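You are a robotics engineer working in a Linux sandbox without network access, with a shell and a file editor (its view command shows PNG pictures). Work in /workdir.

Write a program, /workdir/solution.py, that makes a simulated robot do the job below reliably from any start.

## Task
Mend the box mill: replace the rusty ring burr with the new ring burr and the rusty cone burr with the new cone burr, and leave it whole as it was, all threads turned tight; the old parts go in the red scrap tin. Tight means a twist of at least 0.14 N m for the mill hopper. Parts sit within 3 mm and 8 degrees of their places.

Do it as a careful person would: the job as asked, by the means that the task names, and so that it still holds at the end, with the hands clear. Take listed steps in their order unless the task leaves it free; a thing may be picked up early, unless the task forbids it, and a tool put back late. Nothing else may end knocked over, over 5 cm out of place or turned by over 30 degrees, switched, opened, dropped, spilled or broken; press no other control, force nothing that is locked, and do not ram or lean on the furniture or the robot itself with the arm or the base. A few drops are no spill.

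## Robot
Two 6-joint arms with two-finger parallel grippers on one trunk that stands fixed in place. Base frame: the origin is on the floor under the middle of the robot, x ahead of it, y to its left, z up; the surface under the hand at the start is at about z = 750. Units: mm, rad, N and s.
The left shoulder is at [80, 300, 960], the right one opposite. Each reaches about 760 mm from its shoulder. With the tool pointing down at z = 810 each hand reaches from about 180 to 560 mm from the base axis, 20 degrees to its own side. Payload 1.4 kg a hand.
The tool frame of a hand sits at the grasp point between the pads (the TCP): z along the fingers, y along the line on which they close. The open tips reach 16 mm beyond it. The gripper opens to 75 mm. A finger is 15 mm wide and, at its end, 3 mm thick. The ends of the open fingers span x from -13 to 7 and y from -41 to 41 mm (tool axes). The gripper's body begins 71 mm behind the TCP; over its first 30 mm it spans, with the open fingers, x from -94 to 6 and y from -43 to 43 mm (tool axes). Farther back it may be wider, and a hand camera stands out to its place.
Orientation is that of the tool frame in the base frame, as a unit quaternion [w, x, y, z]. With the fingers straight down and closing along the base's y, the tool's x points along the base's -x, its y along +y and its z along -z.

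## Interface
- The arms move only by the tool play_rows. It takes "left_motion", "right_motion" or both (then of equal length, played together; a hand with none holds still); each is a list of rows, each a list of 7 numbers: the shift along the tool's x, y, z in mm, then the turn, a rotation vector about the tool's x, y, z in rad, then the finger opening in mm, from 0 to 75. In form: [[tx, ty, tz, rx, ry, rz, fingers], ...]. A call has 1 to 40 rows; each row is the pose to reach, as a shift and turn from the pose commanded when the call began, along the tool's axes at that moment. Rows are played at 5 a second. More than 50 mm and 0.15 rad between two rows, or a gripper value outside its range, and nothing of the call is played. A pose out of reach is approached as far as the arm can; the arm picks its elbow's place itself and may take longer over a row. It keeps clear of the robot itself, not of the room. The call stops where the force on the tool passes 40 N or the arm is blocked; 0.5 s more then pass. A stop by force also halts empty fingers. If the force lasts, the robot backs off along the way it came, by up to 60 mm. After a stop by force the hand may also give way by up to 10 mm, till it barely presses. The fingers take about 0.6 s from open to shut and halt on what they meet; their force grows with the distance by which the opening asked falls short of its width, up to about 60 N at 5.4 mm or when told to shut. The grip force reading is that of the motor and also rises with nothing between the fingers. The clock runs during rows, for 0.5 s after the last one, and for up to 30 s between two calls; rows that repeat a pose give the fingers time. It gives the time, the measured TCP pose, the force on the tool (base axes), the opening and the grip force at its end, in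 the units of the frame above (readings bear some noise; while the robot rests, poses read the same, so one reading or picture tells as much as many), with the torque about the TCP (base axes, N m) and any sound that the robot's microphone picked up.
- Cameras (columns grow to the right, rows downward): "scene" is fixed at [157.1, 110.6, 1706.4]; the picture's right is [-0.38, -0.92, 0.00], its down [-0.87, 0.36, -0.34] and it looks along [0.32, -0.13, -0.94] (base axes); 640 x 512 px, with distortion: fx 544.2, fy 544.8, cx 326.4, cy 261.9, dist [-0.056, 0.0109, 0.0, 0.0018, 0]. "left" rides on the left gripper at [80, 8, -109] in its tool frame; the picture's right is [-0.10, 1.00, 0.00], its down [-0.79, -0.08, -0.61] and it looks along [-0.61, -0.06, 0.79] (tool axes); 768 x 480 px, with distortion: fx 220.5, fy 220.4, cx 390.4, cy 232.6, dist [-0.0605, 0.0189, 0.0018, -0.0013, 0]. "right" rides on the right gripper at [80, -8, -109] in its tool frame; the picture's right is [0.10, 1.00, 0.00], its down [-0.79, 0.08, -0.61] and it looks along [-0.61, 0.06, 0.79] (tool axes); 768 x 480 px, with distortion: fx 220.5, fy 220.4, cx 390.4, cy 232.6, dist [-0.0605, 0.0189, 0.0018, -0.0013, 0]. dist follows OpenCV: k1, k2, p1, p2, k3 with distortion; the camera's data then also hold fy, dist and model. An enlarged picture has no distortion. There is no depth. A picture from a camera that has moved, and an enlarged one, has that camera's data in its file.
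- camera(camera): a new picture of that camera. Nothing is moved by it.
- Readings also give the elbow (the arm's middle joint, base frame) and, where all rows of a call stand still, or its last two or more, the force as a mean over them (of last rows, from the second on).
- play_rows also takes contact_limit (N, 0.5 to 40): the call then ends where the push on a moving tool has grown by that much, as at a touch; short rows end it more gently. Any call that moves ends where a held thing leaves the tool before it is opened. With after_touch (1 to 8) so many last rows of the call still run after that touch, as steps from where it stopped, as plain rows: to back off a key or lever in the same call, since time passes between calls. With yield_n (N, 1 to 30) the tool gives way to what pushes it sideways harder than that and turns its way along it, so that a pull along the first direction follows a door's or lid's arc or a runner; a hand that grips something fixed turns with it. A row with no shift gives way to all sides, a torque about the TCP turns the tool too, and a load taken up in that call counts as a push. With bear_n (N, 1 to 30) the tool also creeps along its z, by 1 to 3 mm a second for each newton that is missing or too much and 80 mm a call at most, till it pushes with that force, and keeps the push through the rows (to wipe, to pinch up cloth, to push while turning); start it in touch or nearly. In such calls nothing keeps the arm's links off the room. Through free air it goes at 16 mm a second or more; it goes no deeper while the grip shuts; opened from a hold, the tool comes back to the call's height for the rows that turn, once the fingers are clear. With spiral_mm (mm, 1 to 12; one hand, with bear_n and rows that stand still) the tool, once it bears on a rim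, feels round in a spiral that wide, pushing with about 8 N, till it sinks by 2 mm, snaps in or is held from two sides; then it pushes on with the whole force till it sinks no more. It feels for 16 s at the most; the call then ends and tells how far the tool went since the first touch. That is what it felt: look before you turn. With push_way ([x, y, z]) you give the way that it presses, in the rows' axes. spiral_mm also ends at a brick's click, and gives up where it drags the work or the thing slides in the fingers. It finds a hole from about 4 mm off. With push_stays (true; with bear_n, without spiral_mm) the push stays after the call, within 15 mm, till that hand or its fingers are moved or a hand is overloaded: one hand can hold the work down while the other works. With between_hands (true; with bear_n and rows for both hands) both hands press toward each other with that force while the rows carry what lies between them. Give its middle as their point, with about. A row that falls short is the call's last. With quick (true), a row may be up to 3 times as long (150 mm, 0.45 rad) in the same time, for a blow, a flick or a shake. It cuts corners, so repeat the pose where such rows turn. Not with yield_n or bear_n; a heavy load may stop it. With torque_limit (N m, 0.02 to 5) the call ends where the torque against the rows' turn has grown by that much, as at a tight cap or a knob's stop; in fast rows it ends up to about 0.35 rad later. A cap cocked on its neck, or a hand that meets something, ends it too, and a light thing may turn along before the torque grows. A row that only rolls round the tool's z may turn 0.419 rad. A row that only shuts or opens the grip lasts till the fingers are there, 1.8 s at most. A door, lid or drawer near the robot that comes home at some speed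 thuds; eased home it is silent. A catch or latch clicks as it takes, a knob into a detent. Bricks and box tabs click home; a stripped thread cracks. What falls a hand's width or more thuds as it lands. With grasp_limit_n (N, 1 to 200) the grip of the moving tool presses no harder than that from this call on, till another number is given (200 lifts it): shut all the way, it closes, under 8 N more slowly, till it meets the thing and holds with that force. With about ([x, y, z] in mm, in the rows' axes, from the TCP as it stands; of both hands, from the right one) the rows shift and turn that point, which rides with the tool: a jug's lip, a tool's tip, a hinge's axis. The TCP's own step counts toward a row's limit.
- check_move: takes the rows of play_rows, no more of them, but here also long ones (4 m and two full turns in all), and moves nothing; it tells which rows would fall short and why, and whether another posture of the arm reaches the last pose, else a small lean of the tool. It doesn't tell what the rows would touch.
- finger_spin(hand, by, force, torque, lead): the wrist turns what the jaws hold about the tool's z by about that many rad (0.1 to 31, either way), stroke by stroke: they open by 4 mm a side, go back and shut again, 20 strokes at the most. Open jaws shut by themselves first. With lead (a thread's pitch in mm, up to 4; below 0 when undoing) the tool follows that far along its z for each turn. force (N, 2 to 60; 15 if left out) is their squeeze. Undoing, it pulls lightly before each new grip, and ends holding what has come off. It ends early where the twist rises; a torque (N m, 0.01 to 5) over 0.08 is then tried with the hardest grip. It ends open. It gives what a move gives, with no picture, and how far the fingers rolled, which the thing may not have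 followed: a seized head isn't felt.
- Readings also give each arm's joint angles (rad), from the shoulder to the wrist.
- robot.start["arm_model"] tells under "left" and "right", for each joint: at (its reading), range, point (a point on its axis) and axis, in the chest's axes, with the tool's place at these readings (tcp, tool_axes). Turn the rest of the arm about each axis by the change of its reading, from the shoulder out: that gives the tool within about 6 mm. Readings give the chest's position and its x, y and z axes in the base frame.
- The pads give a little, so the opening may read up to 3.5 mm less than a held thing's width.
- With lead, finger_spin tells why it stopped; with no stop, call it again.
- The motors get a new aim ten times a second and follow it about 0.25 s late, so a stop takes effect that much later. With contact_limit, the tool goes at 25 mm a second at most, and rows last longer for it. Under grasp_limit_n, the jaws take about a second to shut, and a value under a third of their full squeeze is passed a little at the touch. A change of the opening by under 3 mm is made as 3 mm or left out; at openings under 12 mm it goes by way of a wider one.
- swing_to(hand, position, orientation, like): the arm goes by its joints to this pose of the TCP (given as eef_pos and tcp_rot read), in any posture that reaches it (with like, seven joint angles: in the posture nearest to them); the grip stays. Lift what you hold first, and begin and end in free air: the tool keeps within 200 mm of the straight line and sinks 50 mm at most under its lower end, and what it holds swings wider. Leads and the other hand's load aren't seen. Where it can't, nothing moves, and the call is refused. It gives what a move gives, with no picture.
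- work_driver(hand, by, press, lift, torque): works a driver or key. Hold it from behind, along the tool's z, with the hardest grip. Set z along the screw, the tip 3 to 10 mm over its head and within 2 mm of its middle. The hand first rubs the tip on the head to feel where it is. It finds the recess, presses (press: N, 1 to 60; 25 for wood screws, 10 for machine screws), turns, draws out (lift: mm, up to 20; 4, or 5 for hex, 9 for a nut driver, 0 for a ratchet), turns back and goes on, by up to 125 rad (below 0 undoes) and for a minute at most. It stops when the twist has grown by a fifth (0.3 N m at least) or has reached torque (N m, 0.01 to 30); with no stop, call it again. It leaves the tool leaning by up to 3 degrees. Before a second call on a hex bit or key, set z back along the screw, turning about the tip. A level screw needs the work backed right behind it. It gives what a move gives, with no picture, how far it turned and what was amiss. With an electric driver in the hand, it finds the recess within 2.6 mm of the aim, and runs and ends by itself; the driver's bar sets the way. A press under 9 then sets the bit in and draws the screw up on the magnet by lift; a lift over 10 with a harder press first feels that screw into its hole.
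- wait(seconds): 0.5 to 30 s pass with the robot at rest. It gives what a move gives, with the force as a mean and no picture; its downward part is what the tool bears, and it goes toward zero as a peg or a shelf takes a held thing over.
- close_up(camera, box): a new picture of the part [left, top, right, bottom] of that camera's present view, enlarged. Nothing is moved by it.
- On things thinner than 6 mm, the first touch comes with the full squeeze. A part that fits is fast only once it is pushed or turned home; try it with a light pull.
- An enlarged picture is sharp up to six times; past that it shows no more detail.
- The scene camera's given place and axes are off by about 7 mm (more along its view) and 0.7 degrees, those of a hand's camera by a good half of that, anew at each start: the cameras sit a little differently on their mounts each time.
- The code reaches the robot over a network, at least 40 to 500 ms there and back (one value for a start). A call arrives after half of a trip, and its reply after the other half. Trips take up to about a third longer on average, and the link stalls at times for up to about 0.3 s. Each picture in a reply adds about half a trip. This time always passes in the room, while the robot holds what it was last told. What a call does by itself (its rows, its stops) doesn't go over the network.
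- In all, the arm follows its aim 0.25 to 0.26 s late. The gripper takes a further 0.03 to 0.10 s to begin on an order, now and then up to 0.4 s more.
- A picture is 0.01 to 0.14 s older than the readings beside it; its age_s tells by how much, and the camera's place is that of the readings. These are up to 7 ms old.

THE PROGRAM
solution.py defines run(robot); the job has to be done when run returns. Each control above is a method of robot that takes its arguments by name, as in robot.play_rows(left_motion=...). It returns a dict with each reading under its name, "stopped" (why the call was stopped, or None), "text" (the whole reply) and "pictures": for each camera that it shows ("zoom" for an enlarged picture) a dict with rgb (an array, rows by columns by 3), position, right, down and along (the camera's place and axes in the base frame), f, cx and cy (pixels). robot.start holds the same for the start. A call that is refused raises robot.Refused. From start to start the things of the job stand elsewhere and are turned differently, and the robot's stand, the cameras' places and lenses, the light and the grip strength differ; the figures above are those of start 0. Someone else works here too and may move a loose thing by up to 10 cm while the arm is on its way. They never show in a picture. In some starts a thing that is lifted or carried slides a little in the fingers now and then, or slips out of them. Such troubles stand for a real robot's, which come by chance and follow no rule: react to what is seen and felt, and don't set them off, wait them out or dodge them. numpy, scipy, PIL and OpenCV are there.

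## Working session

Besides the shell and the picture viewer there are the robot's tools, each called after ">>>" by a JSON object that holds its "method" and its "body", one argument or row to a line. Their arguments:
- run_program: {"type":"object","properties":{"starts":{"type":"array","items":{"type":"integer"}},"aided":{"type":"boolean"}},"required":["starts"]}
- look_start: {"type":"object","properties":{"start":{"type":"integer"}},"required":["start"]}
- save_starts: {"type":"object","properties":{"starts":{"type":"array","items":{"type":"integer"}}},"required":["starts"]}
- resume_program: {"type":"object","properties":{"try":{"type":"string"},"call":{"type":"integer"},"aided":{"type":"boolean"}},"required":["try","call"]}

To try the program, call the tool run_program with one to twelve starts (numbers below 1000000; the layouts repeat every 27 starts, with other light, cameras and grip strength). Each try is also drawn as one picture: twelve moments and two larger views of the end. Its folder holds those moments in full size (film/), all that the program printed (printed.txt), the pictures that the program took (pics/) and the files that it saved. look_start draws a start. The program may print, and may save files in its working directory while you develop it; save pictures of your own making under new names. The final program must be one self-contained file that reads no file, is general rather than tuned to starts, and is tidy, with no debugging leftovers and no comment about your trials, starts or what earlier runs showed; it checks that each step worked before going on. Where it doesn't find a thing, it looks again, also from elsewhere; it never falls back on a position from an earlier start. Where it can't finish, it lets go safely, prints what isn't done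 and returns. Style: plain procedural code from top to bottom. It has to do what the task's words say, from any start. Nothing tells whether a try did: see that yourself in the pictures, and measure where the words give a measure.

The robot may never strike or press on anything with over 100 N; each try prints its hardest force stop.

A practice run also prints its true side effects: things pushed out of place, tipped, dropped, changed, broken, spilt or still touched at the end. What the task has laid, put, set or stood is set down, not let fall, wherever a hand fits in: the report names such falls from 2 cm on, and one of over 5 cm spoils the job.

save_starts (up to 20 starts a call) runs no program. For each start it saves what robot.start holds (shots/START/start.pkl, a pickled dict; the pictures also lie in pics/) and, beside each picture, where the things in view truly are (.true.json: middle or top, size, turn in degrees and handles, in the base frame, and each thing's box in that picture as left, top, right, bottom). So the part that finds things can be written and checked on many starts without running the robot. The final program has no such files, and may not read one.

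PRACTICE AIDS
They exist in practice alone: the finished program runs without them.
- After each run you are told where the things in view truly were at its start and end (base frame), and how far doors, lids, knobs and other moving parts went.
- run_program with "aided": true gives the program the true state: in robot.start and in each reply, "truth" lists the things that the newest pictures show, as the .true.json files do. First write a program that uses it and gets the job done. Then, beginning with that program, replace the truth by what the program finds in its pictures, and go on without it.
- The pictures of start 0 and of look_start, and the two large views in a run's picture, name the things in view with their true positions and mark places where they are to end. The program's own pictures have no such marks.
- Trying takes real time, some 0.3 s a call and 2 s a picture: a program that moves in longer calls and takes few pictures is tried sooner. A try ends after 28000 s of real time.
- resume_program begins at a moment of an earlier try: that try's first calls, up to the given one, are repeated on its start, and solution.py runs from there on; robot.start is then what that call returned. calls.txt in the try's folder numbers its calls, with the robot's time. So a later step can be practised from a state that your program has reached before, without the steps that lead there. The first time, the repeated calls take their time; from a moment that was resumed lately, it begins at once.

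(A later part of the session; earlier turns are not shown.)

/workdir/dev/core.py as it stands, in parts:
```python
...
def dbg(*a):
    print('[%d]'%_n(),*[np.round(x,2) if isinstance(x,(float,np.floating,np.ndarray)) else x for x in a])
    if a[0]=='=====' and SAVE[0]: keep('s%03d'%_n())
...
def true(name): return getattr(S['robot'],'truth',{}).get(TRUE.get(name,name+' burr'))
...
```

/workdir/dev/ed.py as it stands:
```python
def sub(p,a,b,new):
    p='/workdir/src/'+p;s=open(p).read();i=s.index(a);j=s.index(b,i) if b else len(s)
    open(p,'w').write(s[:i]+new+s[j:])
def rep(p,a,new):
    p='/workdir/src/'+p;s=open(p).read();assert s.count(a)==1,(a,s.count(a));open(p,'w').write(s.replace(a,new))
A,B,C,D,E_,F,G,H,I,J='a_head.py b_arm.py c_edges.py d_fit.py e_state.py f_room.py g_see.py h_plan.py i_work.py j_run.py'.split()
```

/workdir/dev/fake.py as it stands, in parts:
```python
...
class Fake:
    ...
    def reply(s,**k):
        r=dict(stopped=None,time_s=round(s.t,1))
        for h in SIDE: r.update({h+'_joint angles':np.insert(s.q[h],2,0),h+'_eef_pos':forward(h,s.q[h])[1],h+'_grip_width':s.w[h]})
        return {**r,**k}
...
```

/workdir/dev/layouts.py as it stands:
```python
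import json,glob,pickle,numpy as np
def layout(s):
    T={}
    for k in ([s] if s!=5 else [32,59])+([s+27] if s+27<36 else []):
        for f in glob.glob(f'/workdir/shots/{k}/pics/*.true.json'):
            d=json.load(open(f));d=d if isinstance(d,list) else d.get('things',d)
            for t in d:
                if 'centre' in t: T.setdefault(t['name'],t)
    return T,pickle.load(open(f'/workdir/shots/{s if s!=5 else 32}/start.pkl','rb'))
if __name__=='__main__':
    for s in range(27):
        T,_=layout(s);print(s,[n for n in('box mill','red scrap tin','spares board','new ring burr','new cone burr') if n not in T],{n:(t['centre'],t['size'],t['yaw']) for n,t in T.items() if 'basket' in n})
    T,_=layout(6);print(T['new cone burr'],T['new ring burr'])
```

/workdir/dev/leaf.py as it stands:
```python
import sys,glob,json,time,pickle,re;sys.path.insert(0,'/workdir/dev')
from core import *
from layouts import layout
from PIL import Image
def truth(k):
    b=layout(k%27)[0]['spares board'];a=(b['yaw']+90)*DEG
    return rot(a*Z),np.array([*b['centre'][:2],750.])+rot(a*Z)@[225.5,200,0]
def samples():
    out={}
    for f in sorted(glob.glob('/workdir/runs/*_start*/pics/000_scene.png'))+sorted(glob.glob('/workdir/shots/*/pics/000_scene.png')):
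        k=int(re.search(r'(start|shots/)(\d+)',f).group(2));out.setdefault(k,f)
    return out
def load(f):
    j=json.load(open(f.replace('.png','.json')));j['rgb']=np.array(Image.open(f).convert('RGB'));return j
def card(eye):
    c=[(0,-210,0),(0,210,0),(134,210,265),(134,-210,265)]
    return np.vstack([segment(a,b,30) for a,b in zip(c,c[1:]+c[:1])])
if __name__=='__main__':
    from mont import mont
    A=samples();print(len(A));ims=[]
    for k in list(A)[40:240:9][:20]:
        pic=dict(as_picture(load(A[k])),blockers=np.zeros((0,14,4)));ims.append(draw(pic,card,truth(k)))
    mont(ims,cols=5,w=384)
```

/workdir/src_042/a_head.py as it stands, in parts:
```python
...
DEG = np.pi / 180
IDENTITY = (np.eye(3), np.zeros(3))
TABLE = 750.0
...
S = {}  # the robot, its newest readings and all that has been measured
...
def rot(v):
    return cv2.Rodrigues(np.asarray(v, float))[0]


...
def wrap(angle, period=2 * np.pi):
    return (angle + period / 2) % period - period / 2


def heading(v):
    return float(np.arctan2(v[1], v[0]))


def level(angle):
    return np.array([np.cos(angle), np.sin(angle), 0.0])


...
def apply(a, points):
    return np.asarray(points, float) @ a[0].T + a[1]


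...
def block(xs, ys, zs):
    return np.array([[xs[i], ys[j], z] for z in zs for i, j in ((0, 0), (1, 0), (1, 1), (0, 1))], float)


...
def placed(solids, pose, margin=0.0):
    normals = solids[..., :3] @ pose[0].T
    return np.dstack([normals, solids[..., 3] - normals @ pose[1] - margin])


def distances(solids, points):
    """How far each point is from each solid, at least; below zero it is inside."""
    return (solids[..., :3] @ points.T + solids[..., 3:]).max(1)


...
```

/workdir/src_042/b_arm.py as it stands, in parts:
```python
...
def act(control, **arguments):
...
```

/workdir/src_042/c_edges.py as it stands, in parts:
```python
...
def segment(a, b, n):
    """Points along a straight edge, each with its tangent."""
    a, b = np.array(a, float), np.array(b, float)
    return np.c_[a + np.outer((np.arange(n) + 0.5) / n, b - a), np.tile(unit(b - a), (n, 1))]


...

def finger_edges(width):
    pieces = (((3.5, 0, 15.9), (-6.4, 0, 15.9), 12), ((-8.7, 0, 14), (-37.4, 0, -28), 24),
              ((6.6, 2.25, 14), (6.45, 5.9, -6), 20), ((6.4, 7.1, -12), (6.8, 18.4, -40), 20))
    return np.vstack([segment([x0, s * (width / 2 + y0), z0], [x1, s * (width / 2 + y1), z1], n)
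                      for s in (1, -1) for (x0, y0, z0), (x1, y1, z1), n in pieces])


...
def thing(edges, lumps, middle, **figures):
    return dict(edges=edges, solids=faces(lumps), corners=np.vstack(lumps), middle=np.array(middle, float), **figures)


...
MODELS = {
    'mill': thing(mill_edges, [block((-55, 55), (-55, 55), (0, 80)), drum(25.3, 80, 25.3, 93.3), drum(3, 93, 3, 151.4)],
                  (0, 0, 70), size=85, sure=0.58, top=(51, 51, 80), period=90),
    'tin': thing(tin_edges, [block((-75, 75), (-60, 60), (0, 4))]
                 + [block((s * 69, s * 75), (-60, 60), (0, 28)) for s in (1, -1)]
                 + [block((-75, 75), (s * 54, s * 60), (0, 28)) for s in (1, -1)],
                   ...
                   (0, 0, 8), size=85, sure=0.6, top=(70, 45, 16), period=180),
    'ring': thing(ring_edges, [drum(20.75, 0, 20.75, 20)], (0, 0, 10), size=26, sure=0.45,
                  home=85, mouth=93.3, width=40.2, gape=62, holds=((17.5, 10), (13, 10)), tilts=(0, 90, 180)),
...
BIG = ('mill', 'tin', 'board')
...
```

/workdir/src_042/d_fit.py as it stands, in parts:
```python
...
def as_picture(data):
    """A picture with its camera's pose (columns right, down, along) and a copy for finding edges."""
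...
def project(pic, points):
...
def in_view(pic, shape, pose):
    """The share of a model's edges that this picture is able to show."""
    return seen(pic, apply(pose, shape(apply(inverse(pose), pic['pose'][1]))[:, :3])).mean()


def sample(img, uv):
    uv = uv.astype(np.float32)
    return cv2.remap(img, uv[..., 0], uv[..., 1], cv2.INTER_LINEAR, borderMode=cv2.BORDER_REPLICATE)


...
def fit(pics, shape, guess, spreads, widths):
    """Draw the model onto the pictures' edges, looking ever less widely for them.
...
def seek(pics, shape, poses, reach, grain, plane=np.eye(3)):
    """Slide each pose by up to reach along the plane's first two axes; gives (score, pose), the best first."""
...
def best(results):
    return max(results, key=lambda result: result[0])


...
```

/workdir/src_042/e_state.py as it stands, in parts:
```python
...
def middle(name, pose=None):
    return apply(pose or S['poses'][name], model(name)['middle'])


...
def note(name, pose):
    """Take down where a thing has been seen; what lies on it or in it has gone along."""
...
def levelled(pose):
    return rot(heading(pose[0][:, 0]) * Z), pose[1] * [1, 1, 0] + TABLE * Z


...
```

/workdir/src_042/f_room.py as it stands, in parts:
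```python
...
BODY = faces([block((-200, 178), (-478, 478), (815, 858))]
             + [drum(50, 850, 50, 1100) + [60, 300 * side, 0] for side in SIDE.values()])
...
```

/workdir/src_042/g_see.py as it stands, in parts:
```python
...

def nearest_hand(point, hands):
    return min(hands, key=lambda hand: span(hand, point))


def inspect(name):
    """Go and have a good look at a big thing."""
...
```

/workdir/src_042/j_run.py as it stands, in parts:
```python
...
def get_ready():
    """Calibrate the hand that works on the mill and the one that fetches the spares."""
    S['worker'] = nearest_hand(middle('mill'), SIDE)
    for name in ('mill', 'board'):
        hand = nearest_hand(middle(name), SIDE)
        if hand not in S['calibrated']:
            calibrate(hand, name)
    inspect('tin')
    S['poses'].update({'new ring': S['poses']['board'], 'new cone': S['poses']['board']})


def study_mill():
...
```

```bash
cd /workdir; ls runs/043_start193 runs/043_start193/film; cat runs/043_start193/printed.txt; cat dev/core.py | head -80; python3 - <<'E'
import json,glob
for k in (4,0,10):
    for f in glob.glob(f'/workdir/shots/{k}/pics/000_scene.true.json'):
        d=json.load(open(f));d=d if isinstance(d,list) else d.get('things',d)
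        print(k)
        for t in d: print('  ',t)
E
```

```text
runs/043_start193:
calls.txt
film
film.png
pics
printed.txt
solution.py

runs/043_start193/film:
00_0s.png
01_29s.png
02_79s.png
03_127s.png
04_158s.png
05_209s.png
06_301s.png
07_372s.png
08_464s.png
09_579s.png
10_792s.png
11_912s.png
Trouble: no hand can move the new cone
Trouble: the fingers missed the new cone
Trouble: the new cone slipped from the fingers
The mill is mended and the old burrs are in the tin.
import glob as _g,os as _o,time as _t
for _f in sorted(_g.glob('/workdir/src/*.py')):
    if not _o.path.basename(_f).startswith('z'): exec(compile(open(_f).read(),_f,'exec'))
np.set_printoptions(precision=2,suppress=True,linewidth=220)
SAVE=[True]
def draw(pic,shape,pose,img=None,col=(0,255,0)):
    im=np.ascontiguousarray(pic['rgb']).copy() if img is None else img
    for u,v in outline(pic,shape,pose)[1]: cv2.circle(im,(int(u*16),int(v*16)),14,col,-1,cv2.LINE_AA,4)
    return im
def _n(): return getattr(S['robot'],'n',0)
def dbg(*a):
    print('[%d]'%_n(),*[np.round(x,2) if isinstance(x,(float,np.floating,np.ndarray)) else x for x in a])
    if a[0]=='=====' and SAVE[0]: keep('s%03d'%_n())
TRUE={'mill':'box mill','tin':'red scrap tin','board':'spares board','crank':'mill crank','hopper':'mill hopper'}
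def true(name): return getattr(S['robot'],'truth',{}).get(TRUE.get(name,name+' burr'))
def dbg_fit(tag,name,pic,score,guess,found):
    dbg(' ',tag,name,score,'moved',np.round(gap(guess,found)*[1,1,1,57.3,57.3,57.3],1),'at',np.round(found[1],1))
    if SAVE[0]:
        import pickle
        _o.makedirs('fits',exist_ok=True);f='fits/%03d_%s_%s'%(_n(),tag,name.replace(' ','_'))
        cv2.imwrite(f+'.jpg',draw(pic,model(name)['edges'],found)[...,::-1])
        pickle.dump(({k:v for k,v in pic.items() if k not in('img','rgb')},guess,found,score,{k:v for k,v in S.items() if k not in('robot','now','views')},dict(getattr(S['robot'],'truth',{}))),open(f+'.pkl','wb'))
def dbg_truth(tag,hand,name):
    P=S['poses'][name];t=true(name);r=S['now'];o=''
    if 'mill' in S['poses'] and norm(in_mill(P)[1][:2])<20:
        a=bearing(hand,P[1]);d=rot(-a*Z)@S['poses']['mill'][0]@in_mill(P)[1];o='in mill %s lean %.1f'%(np.round(d,1),lean(in_mill(P))/DEG)
        m=true('mill');o+=' | mill %s y%s'%(m['centre'],m['yaw']) if m else ''
    else: o='middle %s lean %.0f'%(np.round(middle(name),1),lean(P)/DEG)
    if t: o+=' | true %s y%s t%s'%(t['centre'],t['yaw'],t['tilt'])
    dbg('   ',tag,name,o,'F',r.get(hand+'_contact_force'),'w',opening(hand))
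def dbg_plan(name,cost,hand,grip,goal,pose):
    f=lambda T:'%s tilt %.0f q %s'%(np.round(T[1]),np.arccos(min(1,-T[0][2,2]))/DEG,np.round(joints_for(hand,T)[2:],2))
    dbg('PLAN',name,hand,'->',goal,cost,'slant %.0f'%(np.arccos(-grip[0][2,2])/DEG),'| from',f(chain(S['poses'][name],inverse(grip))),'| to',f(chain(pose,inverse(grip))),'lean %.0f'%(lean(pose)/DEG))
def keep(name):
    import pickle
    _o.makedirs('states',exist_ok=True);pickle.dump({k:v for k,v in S.items() if k not in('robot','now','views')}|{'views':{h:{k:(np.zeros(v.shape,np.uint8) if k=='rgb' else v) for k,v in p.items() if k!='img'} for h,p in S['views'].items()}},open('states/'+name+'.pkl','wb'))
def restore(robot,path):
    import pickle
    S.clear();S.update(pickle.load(open(path,'rb')));S['robot']=robot;S['now']=robot.start
def between(a, b):
    axis = np.cross(a, b)
    return rot(unit(axis) * np.arctan2(norm(axis), a @ b))
4
   {'name': 'box mill', 'centre': [416.0, -60.0, 826.0], 'size': [110.0, 110.0, 152.0], 'yaw': -176.0, 'tilt': 0, 'foot_top_z': [750.0, 902.0], 'box': [250, 188, 319, 256]}
   {'name': 'new ring burr', 'centre': [218.0, -479.0, 771.0], 'size': [42.0, 42.0, 20.0], 'yaw': -102.0, 'tilt': 41, 'foot_top_z': [744.0, 798.0], 'box': [430, 381, 455, 408]}
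   {'name': 'new cone burr', 'centre': [116.0, -486.0, 783.0], 'size': [22.0, 22.0, 34.0], 'yaw': 33.0, 'tilt': 0, 'foot_top_z': [766.0, 800.0], 'box': [416, 439, 432, 458]}
   {'name': 'mill hopper', 'centre': [416.0, -60.0, 860.0], 'size': [58.0, 58.0, 50.0], 'yaw': -176.0, 'tilt': 0, 'foot_top_z': [835.0, 885.0], 'box': [267, 175, 299, 215]}
   {'name': 'mill crank', 'centre': [381.0, -62.0, 906.0], 'size': [89.0, 22.0, 30.0], 'yaw': -176.0, 'tilt': 0, 'foot_top_z': [891.0, 921.0], 'box': [259, 174, 288, 213]}
   {'name': 'rusty ring burr', 'centre': [416.0, -60.0, 845.0], 'size': [42.0, 42.0, 20.0], 'yaw': -176.0, 'tilt': 0, 'foot_top_z': [835.0, 855.0], 'box': [279, 189, 293, 196]}
   {'name': 'rusty cone burr', 'centre': [416.0, -60.0, 852.0], 'size': [22.0, 22.0, 34.0], 'yaw': -176.0, 'tilt': 0, 'foot_top_z': [835.0, 869.0], 'box': [280, 190, 288, 196]}
   {'name': 'red scrap tin', 'top': [303.0, -266.0, 754.0], 'size': [138.0, 108.0], 'yaw': -166.0}
   {'name': 'red scrap tin', 'centre': [303.0, -266.0, 764.0], 'size': [150.0, 120.0, 28.0], 'yaw': -166.0, 'tilt': 0, 'foot_top_z': [750.0, 778.0], 'box': [344, 271, 389, 349]}
   {'name': 'box mill leaflet', 'centre': [537.0, -537.0, 883.0], 'size': [420.0, 193.0, 265.0], 'yaw': -135.0, 'tilt': 0, 'foot_top_z': [750.0, 1015.0], 'box': [445, 96, 660, 383]}
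   {'name': 'spares board', 'centre': [168.0, -451.0, 758.0], 'size': [140.0, 90.0, 16.0], 'yaw': -135.0, 'tilt': 0, 'foot_top_z': [750.0, 766.0], 'box': [388, 370, 457, 463]}
   {'name': 'shallow washing basket', 'centre': [742.0, 233.0, 772.0], 'size': [385.0, 280.0, 45.0], 'yaw': -45.0, 'tilt': 0, 'foot_top_z': [750.0, 795.0], 'box': [163, 36, 338, 147]}
   {'name': 'blue gym shorts', 'centre': [755.0, 232.0, 785.0], 'corners': [[944.0, 211.0, 764.0], [676.0, 394.0, 768.0], [614.0, 345.0, 781.0], [699.0, 110.0, 761.0]], 'top_z': 856.0, 'own_corners': [[808.0, 240.0, 755.0], [724.0, 295.0, 755.0], [752.0, 322.0, 774.0], [840.0, 303.0, 756.0]], 'lies_open': 0.21, 'neck': [693.0, 292.0, 807.0], 'box': [181, 36, 304, 122]}
0
   {'name': 'box mill', 'centre': [465.0, 223.0, 826.0], 'size': [110.0, 110.0, 152.0], 'yaw': -122.0, 'tilt': 0, 'foot_top_z': [750.0, 902.0], 'box': [148, 277, 232, 356]}
   {'name': 'new ring burr', 'centre': [485.0, -137.0, 776.0], 'size': [42.0, 42.0, 20.0], 'yaw': 26.0, 'tilt': 0, 'foot_top_z': [766.0, 786.0], 'box': [362, 224, 385, 248]}
   {'name': 'new cone burr', 'centre': [478.0, -212.0, 783.0], 'size': [22.0, 22.0, 34.0], 'yaw': -171.0, 'tilt': 0, 'foot_top_z': [766.0, 800.0], 'box': [404, 216, 417, 233]}
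   {'name': 'mill hopper', 'centre': [465.0, 223.0, 860.0], 'size': [58.0, 58.0, 50.0], 'yaw': -122.0, 'tilt': 0, 'foot_top_z': [835.0, 885.0], 'box': [159, 282, 203, 326]}
   {'name': 'mill crank', 'centre': [447.0, 194.0, 906.0], 'size': [89.0, 22.0, 30.0], 'yaw': -122.0, 'tilt': 0, 'foot_top_z': [891.0, 921.0], 'box': [167, 290, 224, 310]}
   {'name': 'rusty ring burr', 'centre': [465.0, 223.0, 845.0], 'size': [42.0, 42.0, 20.0], 'yaw': -122.0, 'tilt': 0, 'foot_top_z': [835.0, 855.0], 'box': [169, 293, 193, 317]}
   {'name': 'rusty cone burr', 'centre': [465.0, 223.0, 852.0], 'size': [22.0, 22.0, 34.0], 'yaw': -122.0, 'tilt': 0, 'foot_top_z': [835.0, 869.0], 'box': [176, 303, 192, 315]}
   {'name': 'red scrap tin', 'top': [550.0, 15.0, 754.0], 'size': [138.0, 108.0], 'yaw': 44.0}
   {'name': 'spares board', 'centre': [488.0, -200.0, 758.0], 'size': [140.0, 90.0, 16.0], 'yaw': -90.0, 'tilt': 0, 'foot_top_z': [750.0, 766.0], 'box': [360, 194, 445, 261]}
   {'name': 'red scrap tin', 'centre': [550.0, 15.0, 764.0], 'size': [150.0, 120.0, 28.0], 'yaw': 44.0, 'tilt': 0, 'foot_top_z': [750.0, 778.0], 'box': [237, 196, 332, 280]}
   {'name': 'shallow washing basket', 'centre': [410.0, 690.0, 772.0], 'size': [385.0, 280.0, 45.0], 'yaw': 0.0, 'tilt': 0, 'foot_top_z': [750.0, 795.0], 'box': [-6, 319, 25, 526]}
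   {'name': 'blue gym shorts', 'centre': [420.0, 698.0, 785.0], 'corners': [[568.0, 817.0, 764.0], [250.0, 757.0, 768.0], [240.0, 678.0, 781.0], [467.0, 572.0, 761.0]], 'top_z': 856.0, 'own_corners': [[451.0, 741.0, 755.0], [353.0, 721.0, 755.0], [354.0, 759.0, 774.0], [430.0, 808.0, 756.0]], 'lies_open': 0.21, 'neck': [334.0, 696.0, 807.0], 'box': [-5, 391, 14, 443]}
10
   {'name': 'box mill', 'centre': [487.0, 251.0, 826.0], 'size': [110.0, 110.0, 152.0], 'yaw': -78.0, 'tilt': 0, 'foot_top_z': [750.0, 902.0], 'box': [139, 257, 223, 337]}
   {'name': 'new ring burr', 'centre': [484.0, -140.0, 770.0], 'size': [42.0, 42.0, 20.0], 'yaw': -171.0, 'tilt': 36, 'foot_top_z': [747.0, 793.0], 'box': [380, 253, 404, 277]}
   {'name': 'new cone burr', 'centre': [505.0, -267.0, 783.0], 'size': [22.0, 22.0, 34.0], 'yaw': 96.0, 'tilt': 0, 'foot_top_z': [766.0, 800.0], 'box': [448, 234, 462, 249]}
   {'name': 'mill hopper', 'centre': [487.0, 251.0, 860.0], 'size': [58.0, 58.0, 50.0], 'yaw': -78.0, 'tilt': 0, 'foot_top_z': [835.0, 885.0], 'box': [154, 270, 192, 310]}
   {'name': 'mill crank', 'centre': [494.0, 217.0, 906.0], 'size': [89.0, 22.0, 30.0], 'yaw': -78.0, 'tilt': 0, 'foot_top_z': [891.0, 921.0], 'box': [167, 261, 209, 292]}
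   {'name': 'rusty ring burr', 'centre': [487.0, 251.0, 845.0], 'size': [42.0, 42.0, 20.0], 'yaw': -78.0, 'tilt': 0, 'foot_top_z': [835.0, 855.0], 'box': [167, 279, 183, 303]}
   {'name': 'rusty cone burr', 'centre': [487.0, 251.0, 852.0], 'size': [22.0, 22.0, 34.0], 'yaw': -78.0, 'tilt': 0, 'foot_top_z': [835.0, 869.0], 'box': [168, 286, 181, 300]}
   {'name': 'red scrap tin', 'top': [621.0, -3.0, 754.0], 'size': [138.0, 108.0], 'yaw': -97.0}
   {'name': 'spares board', 'centre': [538.0, -200.0, 758.0], 'size': [140.0, 90.0, 16.0], 'yaw': -90.0, 'tilt': 0, 'foot_top_z': [750.0, 766.0], 'box': [375, 206, 455, 263]}
   {'name': 'red scrap tin', 'centre': [621.0, -3.0, 764.0], 'size': [150.0, 120.0, 28.0], 'yaw': -97.0, 'tilt': 0, 'foot_top_z': [750.0, 778.0], 'box': [267, 177, 348, 242]}
   {'name': 'shallow washing basket', 'centre': [460.0, 690.0, 772.0], 'size': [385.0, 280.0, 45.0], 'yaw': 0.0, 'tilt': 0, 'foot_top_z': [750.0, 795.0], 'box': [-6, 241, 34, 456]}
   {'name': 'blue gym shorts', 'centre': [470.0, 698.0, 785.0], 'corners': [[618.0, 817.0, 764.0], [300.0, 757.0, 768.0], [290.0, 678.0, 781.0], [517.0, 572.0, 761.0]], 'top_z': 856.0, 'own_corners': [[501.0, 741.0, 755.0], [403.0, 721.0, 755.0], [404.0, 759.0, 774.0], [480.0, 808.0, 756.0]], 'lies_open': 0.21, 'neck': [384.0, 696.0, 807.0], 'box': [-6, 310, 20, 373]}
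```

View /workdir/runs/043_start193/pics/000_scene.png

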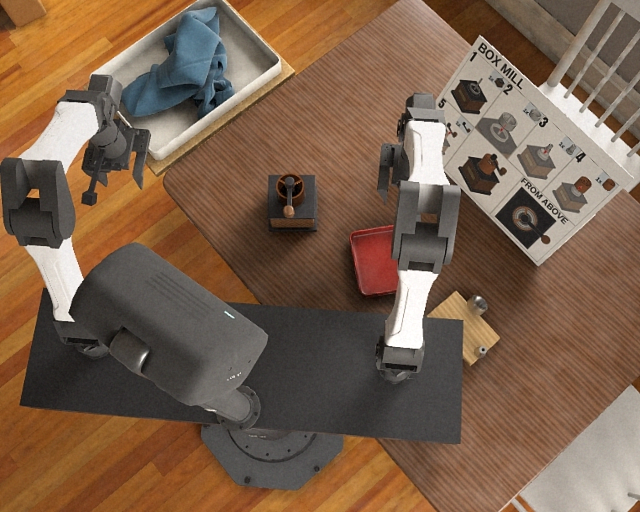

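```bash
cd /workdir/dev; python3 - <<'E'
from ed import *
rep(C,'''def finger_edges(width):''','''def leaflet_edges(eye):
    corners = (0, -210, 0), (0, 210, 0), (134, 210, 265), (134, -210, 265)
    return np.vstack([segment(a, b, 30) for a, b in zip(corners, np.roll(corners, -1, axis=0))])


def finger_edges(width):''')
rep(C,'''    'ring': thing(ring_edges,''','''    'leaflet': thing(leaflet_edges, [np.vstack([block((-10, 200), (-220, 220), [0]),
                                                block((128, 150), (-220, 220), [275])])], (67, 0, 132), sure=0.65),
    'ring': thing(ring_edges,''')
rep(G,'''def nearest_hand(point, hands):''','''def spot_leaflet(reply):
    """Look for the pale leaflet in a picture of the scene; it stands facing the robot, clear of the big things."""
    pic = dict(as_picture(reply['pictures']['scene']), blockers=placed(BODY, IDENTITY))
    rgb = pic['rgb'].astype(np.float32) + 1
    grey, bright = rgb.min(2) / rgb.max(2), rgb.mean(2) / np.median(rgb)
    pale = ((grey - 0.65) / 0.15).clip(0, 1) * ((bright - 0.6) / 0.4).clip(0, 1)
    before = np.linspace((-15, -200, 0), (-15, 200, 0), 21)
    face = np.vstack([np.linspace((134 * t, -200, 265 * t), (134 * t, 200, 265 * t), 13)
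                      for t in np.linspace(0.03, 0.97, 9)])

    def tint(pose, points):
        return sample(pale, project(pic, apply(pose, points))[None]).mean()

    guesses = [(rot((side + turn) * DEG * Z), out * level(side * DEG) + TABLE * Z)
               for out in range(550, 950, 80) for side in range(-72, 75, 6) for turn in range(-30, 35, 3)]
    guesses = [guess for guess in guesses if tint(guess, face) > 0.3]
    if not guesses:
        return
    shape, others = MODELS['leaflet'], np.array([middle(name) for name in BIG])
    results = [(shape['sure'], None)]
    for _, guess in seek([pic], leaflet_edges, guesses, 45, 7)[:30]:
        score, pose = fit([pic], leaflet_edges, guess, ((25, 25, 8), (1, 1, 3)), (14, 14, 10, 7, 5, 4, 3, 3))
        score = score * min(1, in_view(pic, leaflet_edges, pose) / 0.7) + tint(pose, face) - tint(pose, before)
        if distances(placed(shape['solids'], levelled(pose)), others).min() > 50:
            results.append((score, levelled(pose)))
    dbg('leaflet', best(results)[0], best(results)[1] and best(results)[1][1])
    if best(results)[1]:
        note('leaflet', best(results)[1])


def nearest_hand(point, hands):''')
rep(J,'''    """Calibrate the hand that works on the mill and the one that fetches the spares."""
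''','''    """Find the leaflet, to keep clear of it; calibrate the hand that works on the mill and the one for the spares."""
    if 'leaflet' not in S['poses']:
        spot_leaflet(S['robot'].start)
''')
rep(J,'''    inspect('tin')
    S['poses'].update(''','''    inspect('tin')
    if 'leaflet' not in S['poses']:
        spot_leaflet(act('camera', camera='scene'))
    S['poses'].update(''')
E
cat > leaf4.py <<'E'
from leaf import *
import io,contextlib
from multiprocessing import Pool
def one(a):
    k,f=a;T,_=layout(k%27)
    if 'red scrap tin' not in T: T['red scrap tin']=dict(centre=[500,110,764],yaw=30)
    tp=lambda n:(rot(T[n]['yaw']*DEG*Z),np.array([*T[n]['centre'][:2],750.]))
    S.clear();S.update(poses={'mill':tp('box mill'),'tin':tp('red scrap tin'),'board':tp('spares board')},unsure=set(),held={},robot=None)
    buf=io.StringIO();t=time.time()
    with contextlib.redirect_stdout(buf): spot_leaflet(dict(pictures=dict(scene=load(f))))
    P=S['poses'].get('leaflet')
    d=P and distances(placed(MODELS['leaflet']['solids'],P),np.array([middle(n) for n in BIG]))[0]
    return k,P,buf.getvalue().strip(),d,time.time()-t,T.get('box mill leaflet')
if __name__=='__main__':
    A=samples();R=Pool(4).map(one,sorted(A.items(),key=lambda a:(a[0]%27,a[0])));pickle.dump(R,open('/tmp/leaf4.pkl','wb'))
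    for k,P,o,d,t,tr in R:
        e=''
        if tr and P:
            c=apply(P,[96.5,0,0]);e=(P[0].T@(c-[*tr['centre'][:2],750]))[:2].round(), round(wrap(heading(P[0][:,0])-(tr['yaw']+90)*DEG)/DEG,1)
        print(k%27,k,o,P and round(heading(P[0][:,0])/DEG),P and d.round(),'%.1fs'%t,e)
E
nproc; python3 build.py; time python3 leaf4.py
```

```text
2
unused local leaflet_edges eye
1843 lines; longest 120 ; >130: 0
0 0 [0] leaflet 1.4 [717.43  16.25 750.  ] 0 [248. 147. 200.] 4.5s 
0 27 [0] leaflet 1.61 [720.94 -14.81 750.  ] -1 [255. 151. 200.] 4.4s 
0 135 [0] leaflet 1.58 [718.35   3.03 750.  ] 0 [248. 148. 201.] 4.2s 
0 162 [0] leaflet 1.55 [710.25  16.33 750.  ] 0 [241. 141. 194.] 4.1s 
0 189 [0] leaflet 1.52 [707.9   -7.39 750.  ] 0 [240. 138. 191.] 4.5s 
1 1 [0] leaflet 1.62 [719.94  59.22 750.  ] -2 [241. 203. 196.] 4.7s 
1 28 [0] leaflet 1.65 [715.34  80.63 750.  ] -2 [237. 198. 191.] 3.8s 
1 55 [0] leaflet 1.53 [716.   65.6 750. ] -2 [238. 199. 192.] 4.1s 
1 136 [0] leaflet 1.63 [732.21  62.78 750.  ] -1 [250. 214. 209.] 3.1s 
1 163 [0] leaflet 1.76 [710.21  82.19 750.  ] -1 [228. 195. 191.] 3.9s 
1 190 [0] leaflet 1.71 [685.36  72.73 750.  ] 0 [205. 173. 170.] 4.8s 
2 2 [0] leaflet 1.6 [771.4  82.4 750. ] -1 [251. 240. 200.] 3.5s 
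2 29 [0] leaflet 1.72 [745.94 102.71 750.  ] 0 [221. 217. 181.] 3.5s 
2 83 [0] leaflet 1.61 [768.82 101.48 750.  ] -1 [246. 238. 198.] 4.6s 
2 137 [0] leaflet 1.62 [759.88 100.75 750.  ] 0 [236. 230. 192.] 4.4s 
2 164 [0] leaflet 1.68 [758.35 106.8  750.  ] 1 [231. 228. 194.] 3.2s 
2 191 [0] leaflet 1.58 [766.29  96.57 750.  ] 0 [240. 235. 199.] 4.4s 
3 3 [0] leaflet 1.58 [701.9  -43.33 750.  ] -2 [165. 229. 180.] 4.5s 
3 30 [0] leaflet 1.55 [706.27 -50.94 750.  ] -1 [165. 233. 188.] 4.2s 
3 57 [0] leaflet 1.57 [719.77 -57.08 750.  ] 0 [176. 246. 201.] 4.5s 
3 84 [0] leaflet 1.56 [713.33 -57.28 750.  ] -1 [172. 240. 193.] 4.5s 
3 111 [0] leaflet 1.72 [707.03 -39.18 750.  ] 0 [165. 234. 189.] 4.3s 
3 138 [0] leaflet 1.52 [696.04 -60.46 750.  ] 0 [154. 224. 180.] 4.4s 
3 165 [0] leaflet 1.52 [711.9  -35.52 750.  ] 0 [168. 239. 195.] 4.2s 
3 192 [0] leaflet 1.72 [724.96 -53.99 750.  ] 2 [174. 250. 211.] 4.6s 
4 4 [0] leaflet 1.43 [ 461.19 -471.12  750.  ] -45 [311. 227. 193.] 5.4s (array([-4., -7.]), 0.0)
4 31 [0] leaflet 1.36 [ 491.11 -459.95  750.  ] -43 [316. 239. 211.] 3.8s (array([10., 25.]), 1.8)
4 85 [0] leaflet 1.39 [ 461.22 -468.41  750.  ] -45 [308. 225. 191.] 4.9s (array([-6., -5.]), 0.2)
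4 112 [0] leaflet 1.31 [ 468.72 -466.81  750.  ] -45 [314. 229. 194.] 5.3s (array([-1.,  1.]), -0.3)
4 139 [0] leaflet 1.16 [ 478.17 -462.16  750.  ] -46 [319. 232. 195.] 3.3s (array([ 2., 10.]), -1.0)
4 166 [0] leaflet 1.18 [ 448.3  -486.11  750.  ] -46 [318. 229. 190.] 3.9s (array([ -2., -29.]), -1.3)
4 193 [0] leaflet 1.1 [ 467.25 -490.9   750.  ] -46 [330. 244. 207.] 3.3s (array([ 15., -18.]), -0.7)
5 32 [0] leaflet 1.48 [696.13  43.68 750.  ] 2 [204. 111. 186.] 2.8s 
5 59 [0] leaflet 1.52 [723.95  49.79 750.  ] 0 [236. 138. 206.] 2.8s 
5 86 [0] leaflet 1.67 [724.05  55.92 750.  ] 1 [231. 137. 210.] 2.6s 
5 140 [0] leaflet 1.62 [693.76  30.   750.  ] -1 [212. 111. 177.] 4.4s 
5 167 [0] leaflet 1.61 [694.38  61.61 750.  ] 0 [210. 111. 179.] 3.7s 
5 194 [0] leaflet 1.74 [709.21  49.62 750.  ] 1 [218. 124. 196.] 3.8s 
6 6 [0] leaflet 1.75 [702.52  95.27 750.  ] 2 [235. 196. 193.] 4.8s 
6 33 [0] leaflet 1.79 [709.51  76.02 750.  ] 2 [242. 202. 198.] 4.3s 
6 114 [0] leaflet 1.73 [697.51  67.72 750.  ] 1 [232. 191. 187.] 3.9s 
6 141 [0] leaflet 1.62 [696.19  47.2  750.  ] 0 [237. 189. 181.] 4.5s 
6 168 [0] leaflet 1.75 [703.84  64.79 750.  ] 1 [239. 196. 191.] 3.9s 
7 7 [0] leaflet 1.54 [711.1   -0.33 750.  ] 0 [262. 225. 194.] 4.5s 
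7 34 [0] leaflet 1.66 [720.72  -1.33 750.  ] 0 [272. 234. 202.] 4.2s 
7 61 [0] leaflet 1.51 [718.32   2.75 750.  ] 0 [267. 232. 202.] 3.7s 
7 115 [0] leaflet 1.59 [712.14  -8.52 750.  ] 1 [260. 226. 197.] 4.3s 
7 142 [0] leaflet 1.66 [717.19   6.42 750.  ] 0 [266. 231. 200.] 3.8s 
7 169 [0] leaflet 1.61 [720.61  18.59 750.  ] 1 [269. 234. 204.] 4.3s 
8 8 [0] leaflet 1.6 [ 598.94 -397.81  750.  ] -44 [313. 120. 192.] 3.5s (array([-8., -6.]), 1.3)
8 35 [0] leaflet 1.56 [ 590.8  -391.58  750.  ] -45 [306. 112. 181.] 3.7s (array([-19.,  -9.]), 0.4)
8 89 [0] leaflet 1.24 [ 614.01 -403.24  750.  ] -43 [325. 133. 207.] 3.3s (array([6., 1.]), 1.8)
8 143 [0] leaflet 1.49 [ 601.23 -399.63  750.  ] -44 [316. 123. 195.] 4.1s (array([-6., -6.]), 1.2)
8 170 [0] leaflet 1.51 [ 607.36 -403.82  750.  ] -44 [323. 130. 200.] 3.7s (array([ 2., -5.]), 0.7)
9 9 [0] leaflet 1.55 [659.41   1.8  750.  ] 0 [228. 168. 191.] 4.1s 
9 63 [0] leaflet 1.59 [672.31 -16.09 750.  ] 0 [238. 180. 204.] 4.3s 
9 117 [0] leaflet 1.67 [676.49   5.6  750.  ] -1 [244. 184. 206.] 4.2s 
9 144 [0] leaflet 1.65 [669.43   4.3  750.  ] -1 [240. 177. 198.] 4.2s 
9 171 [0] leaflet 1.52 [666.77  12.13 750.  ] -1 [236. 175. 197.] 6.1s 
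10 10 [0] leaflet 1.65 [762.11 -86.04 750.  ] 0 [270. 124. 194.] 4.4s 
10 64 [0] leaflet 1.68 [759.42 -87.03 750.  ] 0 [266. 121. 193.] 4.2s 
10 91 [0] leaflet 1.57 [757.17 -84.09 750.  ] 0 [262. 119. 191.] 4.4s 
10 145 [0] leaflet 1.66 [761.13 -80.02 750.  ] 1 [264. 122. 195.] 4.0s 
10 172 [0] leaflet 1.56 [766.01 -61.27 750.  ] 1 [268. 126. 200.] 4.2s 
11 11 [0] leaflet 1.59 [728.64 108.   750.  ] 0 [269. 203. 210.] 4.4s 
11 65 [0] leaflet 1.7 [699.95  94.26 750.  ] 1 [240. 177. 186.] 3.8s 
11 119 [0] leaflet 1.6 [718.11 119.35 750.  ] 0 [259. 193. 201.] 4.4s 
11 146 [0] leaflet 1.64 [709.99 101.29 750.  ] 1 [249. 186. 195.] 4.8s 
11 173 [0] leaflet 1.71 [701.06 104.06 750.  ] 1 [240. 178. 188.] 4.6s 
12 12 [0] leaflet 1.56 [714.34 -70.89 750.  ] 0 [229. 204. 196.] 4.3s 
12 66 [0] leaflet 1.55 [708.68 -56.73 750.  ] 0 [224. 198. 191.] 4.2s 
12 120 [0] leaflet 1.45 [703.76 -79.34 750.  ] 0 [219. 194. 187.] 5.7s 
12 147 [0] leaflet 1.74 [718.55 -41.83 750.  ] 0 [230. 207. 202.] 4.5s 
12 174 [0] leaflet 1.45 [726.9  -39.12 750.  ] 3 [229. 213. 216.] 4.6s 
13 13 [0] leaflet 1.54 [704.55   7.79 750.  ] -1 [311. 200. 186.] 4.0s 
13 94 [0] leaflet 1.53 [735.81   3.42 750.  ] -1 [338. 228. 214.] 4.9s 
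13 148 [0] leaflet 1.67 [701.27   1.26 750.  ] 0 [305. 198. 186.] 4.0s 
13 175 [0] leaflet 1.53 [720.35  -1.74 750.  ] -1 [325. 215. 200.] 4.5s 
14 14 [0] leaflet 1.23 [728.73 -33.26 750.  ] 1 [213. 147. 213.] 4.4s 
14 68 [0] leaflet 1.53 [725.35 -60.02 750.  ] -1 [216. 145. 205.] 4.4s 
14 122 [0] leaflet 1.19 [735.85 -59.61 750.  ] 1 [218. 153. 219.] 4.6s 
14 149 [0] leaflet 1.54 [719.68 -42.84 750.  ] 0 [207. 139. 203.] 4.5s 
14 176 [0] leaflet 1.54 [711.09 -59.87 750.  ] 0 [201. 132. 193.] 4.6s 
15 15 [0] leaflet 1.67 [771.2   68.06 750.  ] 0 [315. 139. 202.] 3.5s 
15 42 [0] leaflet 1.69 [756.86  36.65 750.  ] -1 [305. 127. 187.] 4.2s 
15 96 [0] leaflet 1.56 [765.73  43.68 750.  ] -1 [312. 134. 196.] 4.4s 
15 150 [0] leaflet 1.64 [765.51  51.9  750.  ] 0 [311. 134. 197.] 4.0s 
15 177 [0] leaflet 1.57 [768.16  57.71 750.  ] 0 [312. 136. 201.] 3.9s 
16 16 [0] leaflet 1.09 [716.25 -49.27 750.  ] -3 [268. 146. 188.] 5.6s 
16 70 [0] leaflet 0.82 [750.45 -15.2  750.  ] -9 [312. 169. 193.] 4.8s 
16 151 [0] leaflet 0.74 [715.09 -57.13 750.  ] 0 [255. 145. 198.] 5.1s 
16 178 [0] leaflet 1.6 [716.71 -40.75 750.  ] 0 [256. 146. 200.] 4.6s 
17 17 [0] leaflet 1.52 [759.03 -17.53 750.  ] 2 [248. 228. 199.] 3.6s 
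17 71 [0] leaflet 1.54 [784.43 -17.46 750.  ] 0 [278. 252. 216.] 4.4s 
17 152 [0] leaflet 1.48 [757.74 -21.37 750.  ] 3 [245. 227. 199.] 4.5s 
17 179 [0] leaflet 1.58 [762.97 -30.21 750.  ] 0 [262. 233. 195.] 4.8s 
18 18 [0] leaflet 1.59 [712.43  59.1  750.  ] 0 [300. 216. 194.] 4.5s 
18 45 [0] leaflet 1.52 [704.34  49.29 750.  ] -1 [296. 208. 183.] 4.2s 
18 126 [0] leaflet 1.48 [726.1   53.65 750.  ] 3 [304. 228. 215.] 4.2s 
18 153 [0] leaflet 1.47 [705.6   54.21 750.  ] 0 [294. 210. 188.] 3.8s 
18 180 [0] leaflet 1.6 [709.84  52.34 750.  ] 0 [297. 213. 193.] 4.3s 
19 19 [0] leaflet 1.75 [720.85 -41.2  750.  ] 1 [234. 225. 206.] 4.8s 
19 73 [0] leaflet 1.58 [677.69 -22.86 750.  ] 0 [200. 186. 165.] 5.3s 
19 127 [0] leaflet 1.56 [698.47 -31.05 750.  ] 1 [217. 205. 185.] 5.3s 
19 154 [0] leaflet 1.57 [710.31 -36.64 750.  ] 1 [226. 215. 196.] 4.0s 
19 181 [0] leaflet 1.54 [749.52 -80.67 750.  ] -1 [270. 250. 226.] 4.7s 
20 20 [0] leaflet 1.74 [705.57  61.16 750.  ] 1 [211. 204. 192.] 4.7s 
20 74 [0] leaflet 1.64 [714.09  49.31 750.  ] 0 [221. 211. 197.] 3.9s 
20 128 [0] leaflet 1.58 [717.09  55.2  750.  ] 1 [220. 214. 203.] 3.0s 
20 155 [0] leaflet 1.74 [709.18  65.12 750.  ] 1 [214. 207. 195.] 5.3s 
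20 182 [0] leaflet 1.74 [703.62  70.6  750.  ] 1 [210. 202. 190.] 4.6s 
21 21 [0] leaflet 1.46 [709.2    0.86 750.  ] 0 [244. 150. 191.] 4.2s 
21 129 [0] leaflet 1.6 [723.06   6.17 750.  ] 1 [253. 163. 207.] 2.8s 
21 156 [0] leaflet 1.2 [708.85  23.31 750.  ] -3 [249. 148. 181.] 4.1s 
21 183 [0] leaflet 1.49 [695.04 -11.37 750.  ] 0 [231. 138. 178.] 3.2s 
22 22 [0] leaflet 1.75 [640.9   -6.54 750.  ] 0 [154. 211. 175.] 3.8s 
22 49 [0] leaflet 1.46 [647.54 -22.83 750.  ] 0 [160. 217. 181.] 4.0s 
22 157 [0] leaflet 1.77 [645.13   0.85 750.  ] 0 [155. 215. 181.] 5.0s 
22 184 [0] leaflet 1.54 [660.94  -9.14 750.  ] -2 [179. 229. 186.] 5.9s 
23 23 [0] leaflet 1.58 [751.15  86.51 750.  ] 0 [282. 114. 186.] 4.4s 
23 50 [0] leaflet 1.72 [734.45 103.07 750.  ] 2 [263. 100. 176.] 3.9s 
23 104 [0] leaflet 1.55 [749.15  86.66 750.  ] 1 [278. 112. 187.] 3.1s 
23 158 [0] leaflet 1.76 [752.26 110.21 750.  ] 2 [280. 116. 191.] 3.3s 
23 185 [0] leaflet 1.63 [744.7   97.61 750.  ] 2 [272. 109. 185.] 3.1s 
24 24 [0] leaflet 1.53 [753.17 -62.04 750.  ] -1 [239. 120. 184.] 2.8s 
24 105 [0] leaflet 1.54 [754.74 -43.45 750.  ] 0 [232. 119. 189.] 2.9s 
24 159 [0] leaflet 1.39 [752.67 -84.52 750.  ] 0 [231. 117. 187.] 5.7s 
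24 186 [0] leaflet 1.67 [742.63 -32.68 750.  ] 0 [222. 108. 179.] 3.8s 
25 25 [0] leaflet 1.58 [651.27 -52.42 750.  ] 0 [201. 218. 186.] 2.6s (array([-12.,  -2.]), 0.4)
25 106 [0] leaflet 1.54 [657.25 -49.19 750.  ] -1 [210. 224. 189.] 3.1s (array([-6., -0.]), -0.5)
25 160 [0] leaflet 1.52 [671.31 -63.48 750.  ] -1 [224. 237. 201.] 3.7s (array([  8., -15.]), -0.8)
25 187 [0] leaflet 1.58 [664.58 -53.45 750.  ] 0 [216. 230. 196.] 3.2s (array([ 1., -4.]), -0.3)
26 26 [0] leaflet 1.6 [666.64   7.34 750.  ] 0 [188. 227. 199.] 3.3s 
26 107 [0] leaflet 1.65 [656.83  -6.66 750.  ] -1 [182. 218. 188.] 3.2s 
26 161 [0] leaflet 1.53 [664.18  -0.95 750.  ] -1 [189. 225. 194.] 2.4s 
26 188 [0] leaflet 1.58 [662.07  -2.8  750.  ] 0 [184. 223. 195.] 4.6s 
real	2m28.681s
user	4m51.545s
sys	0m0.475s
```

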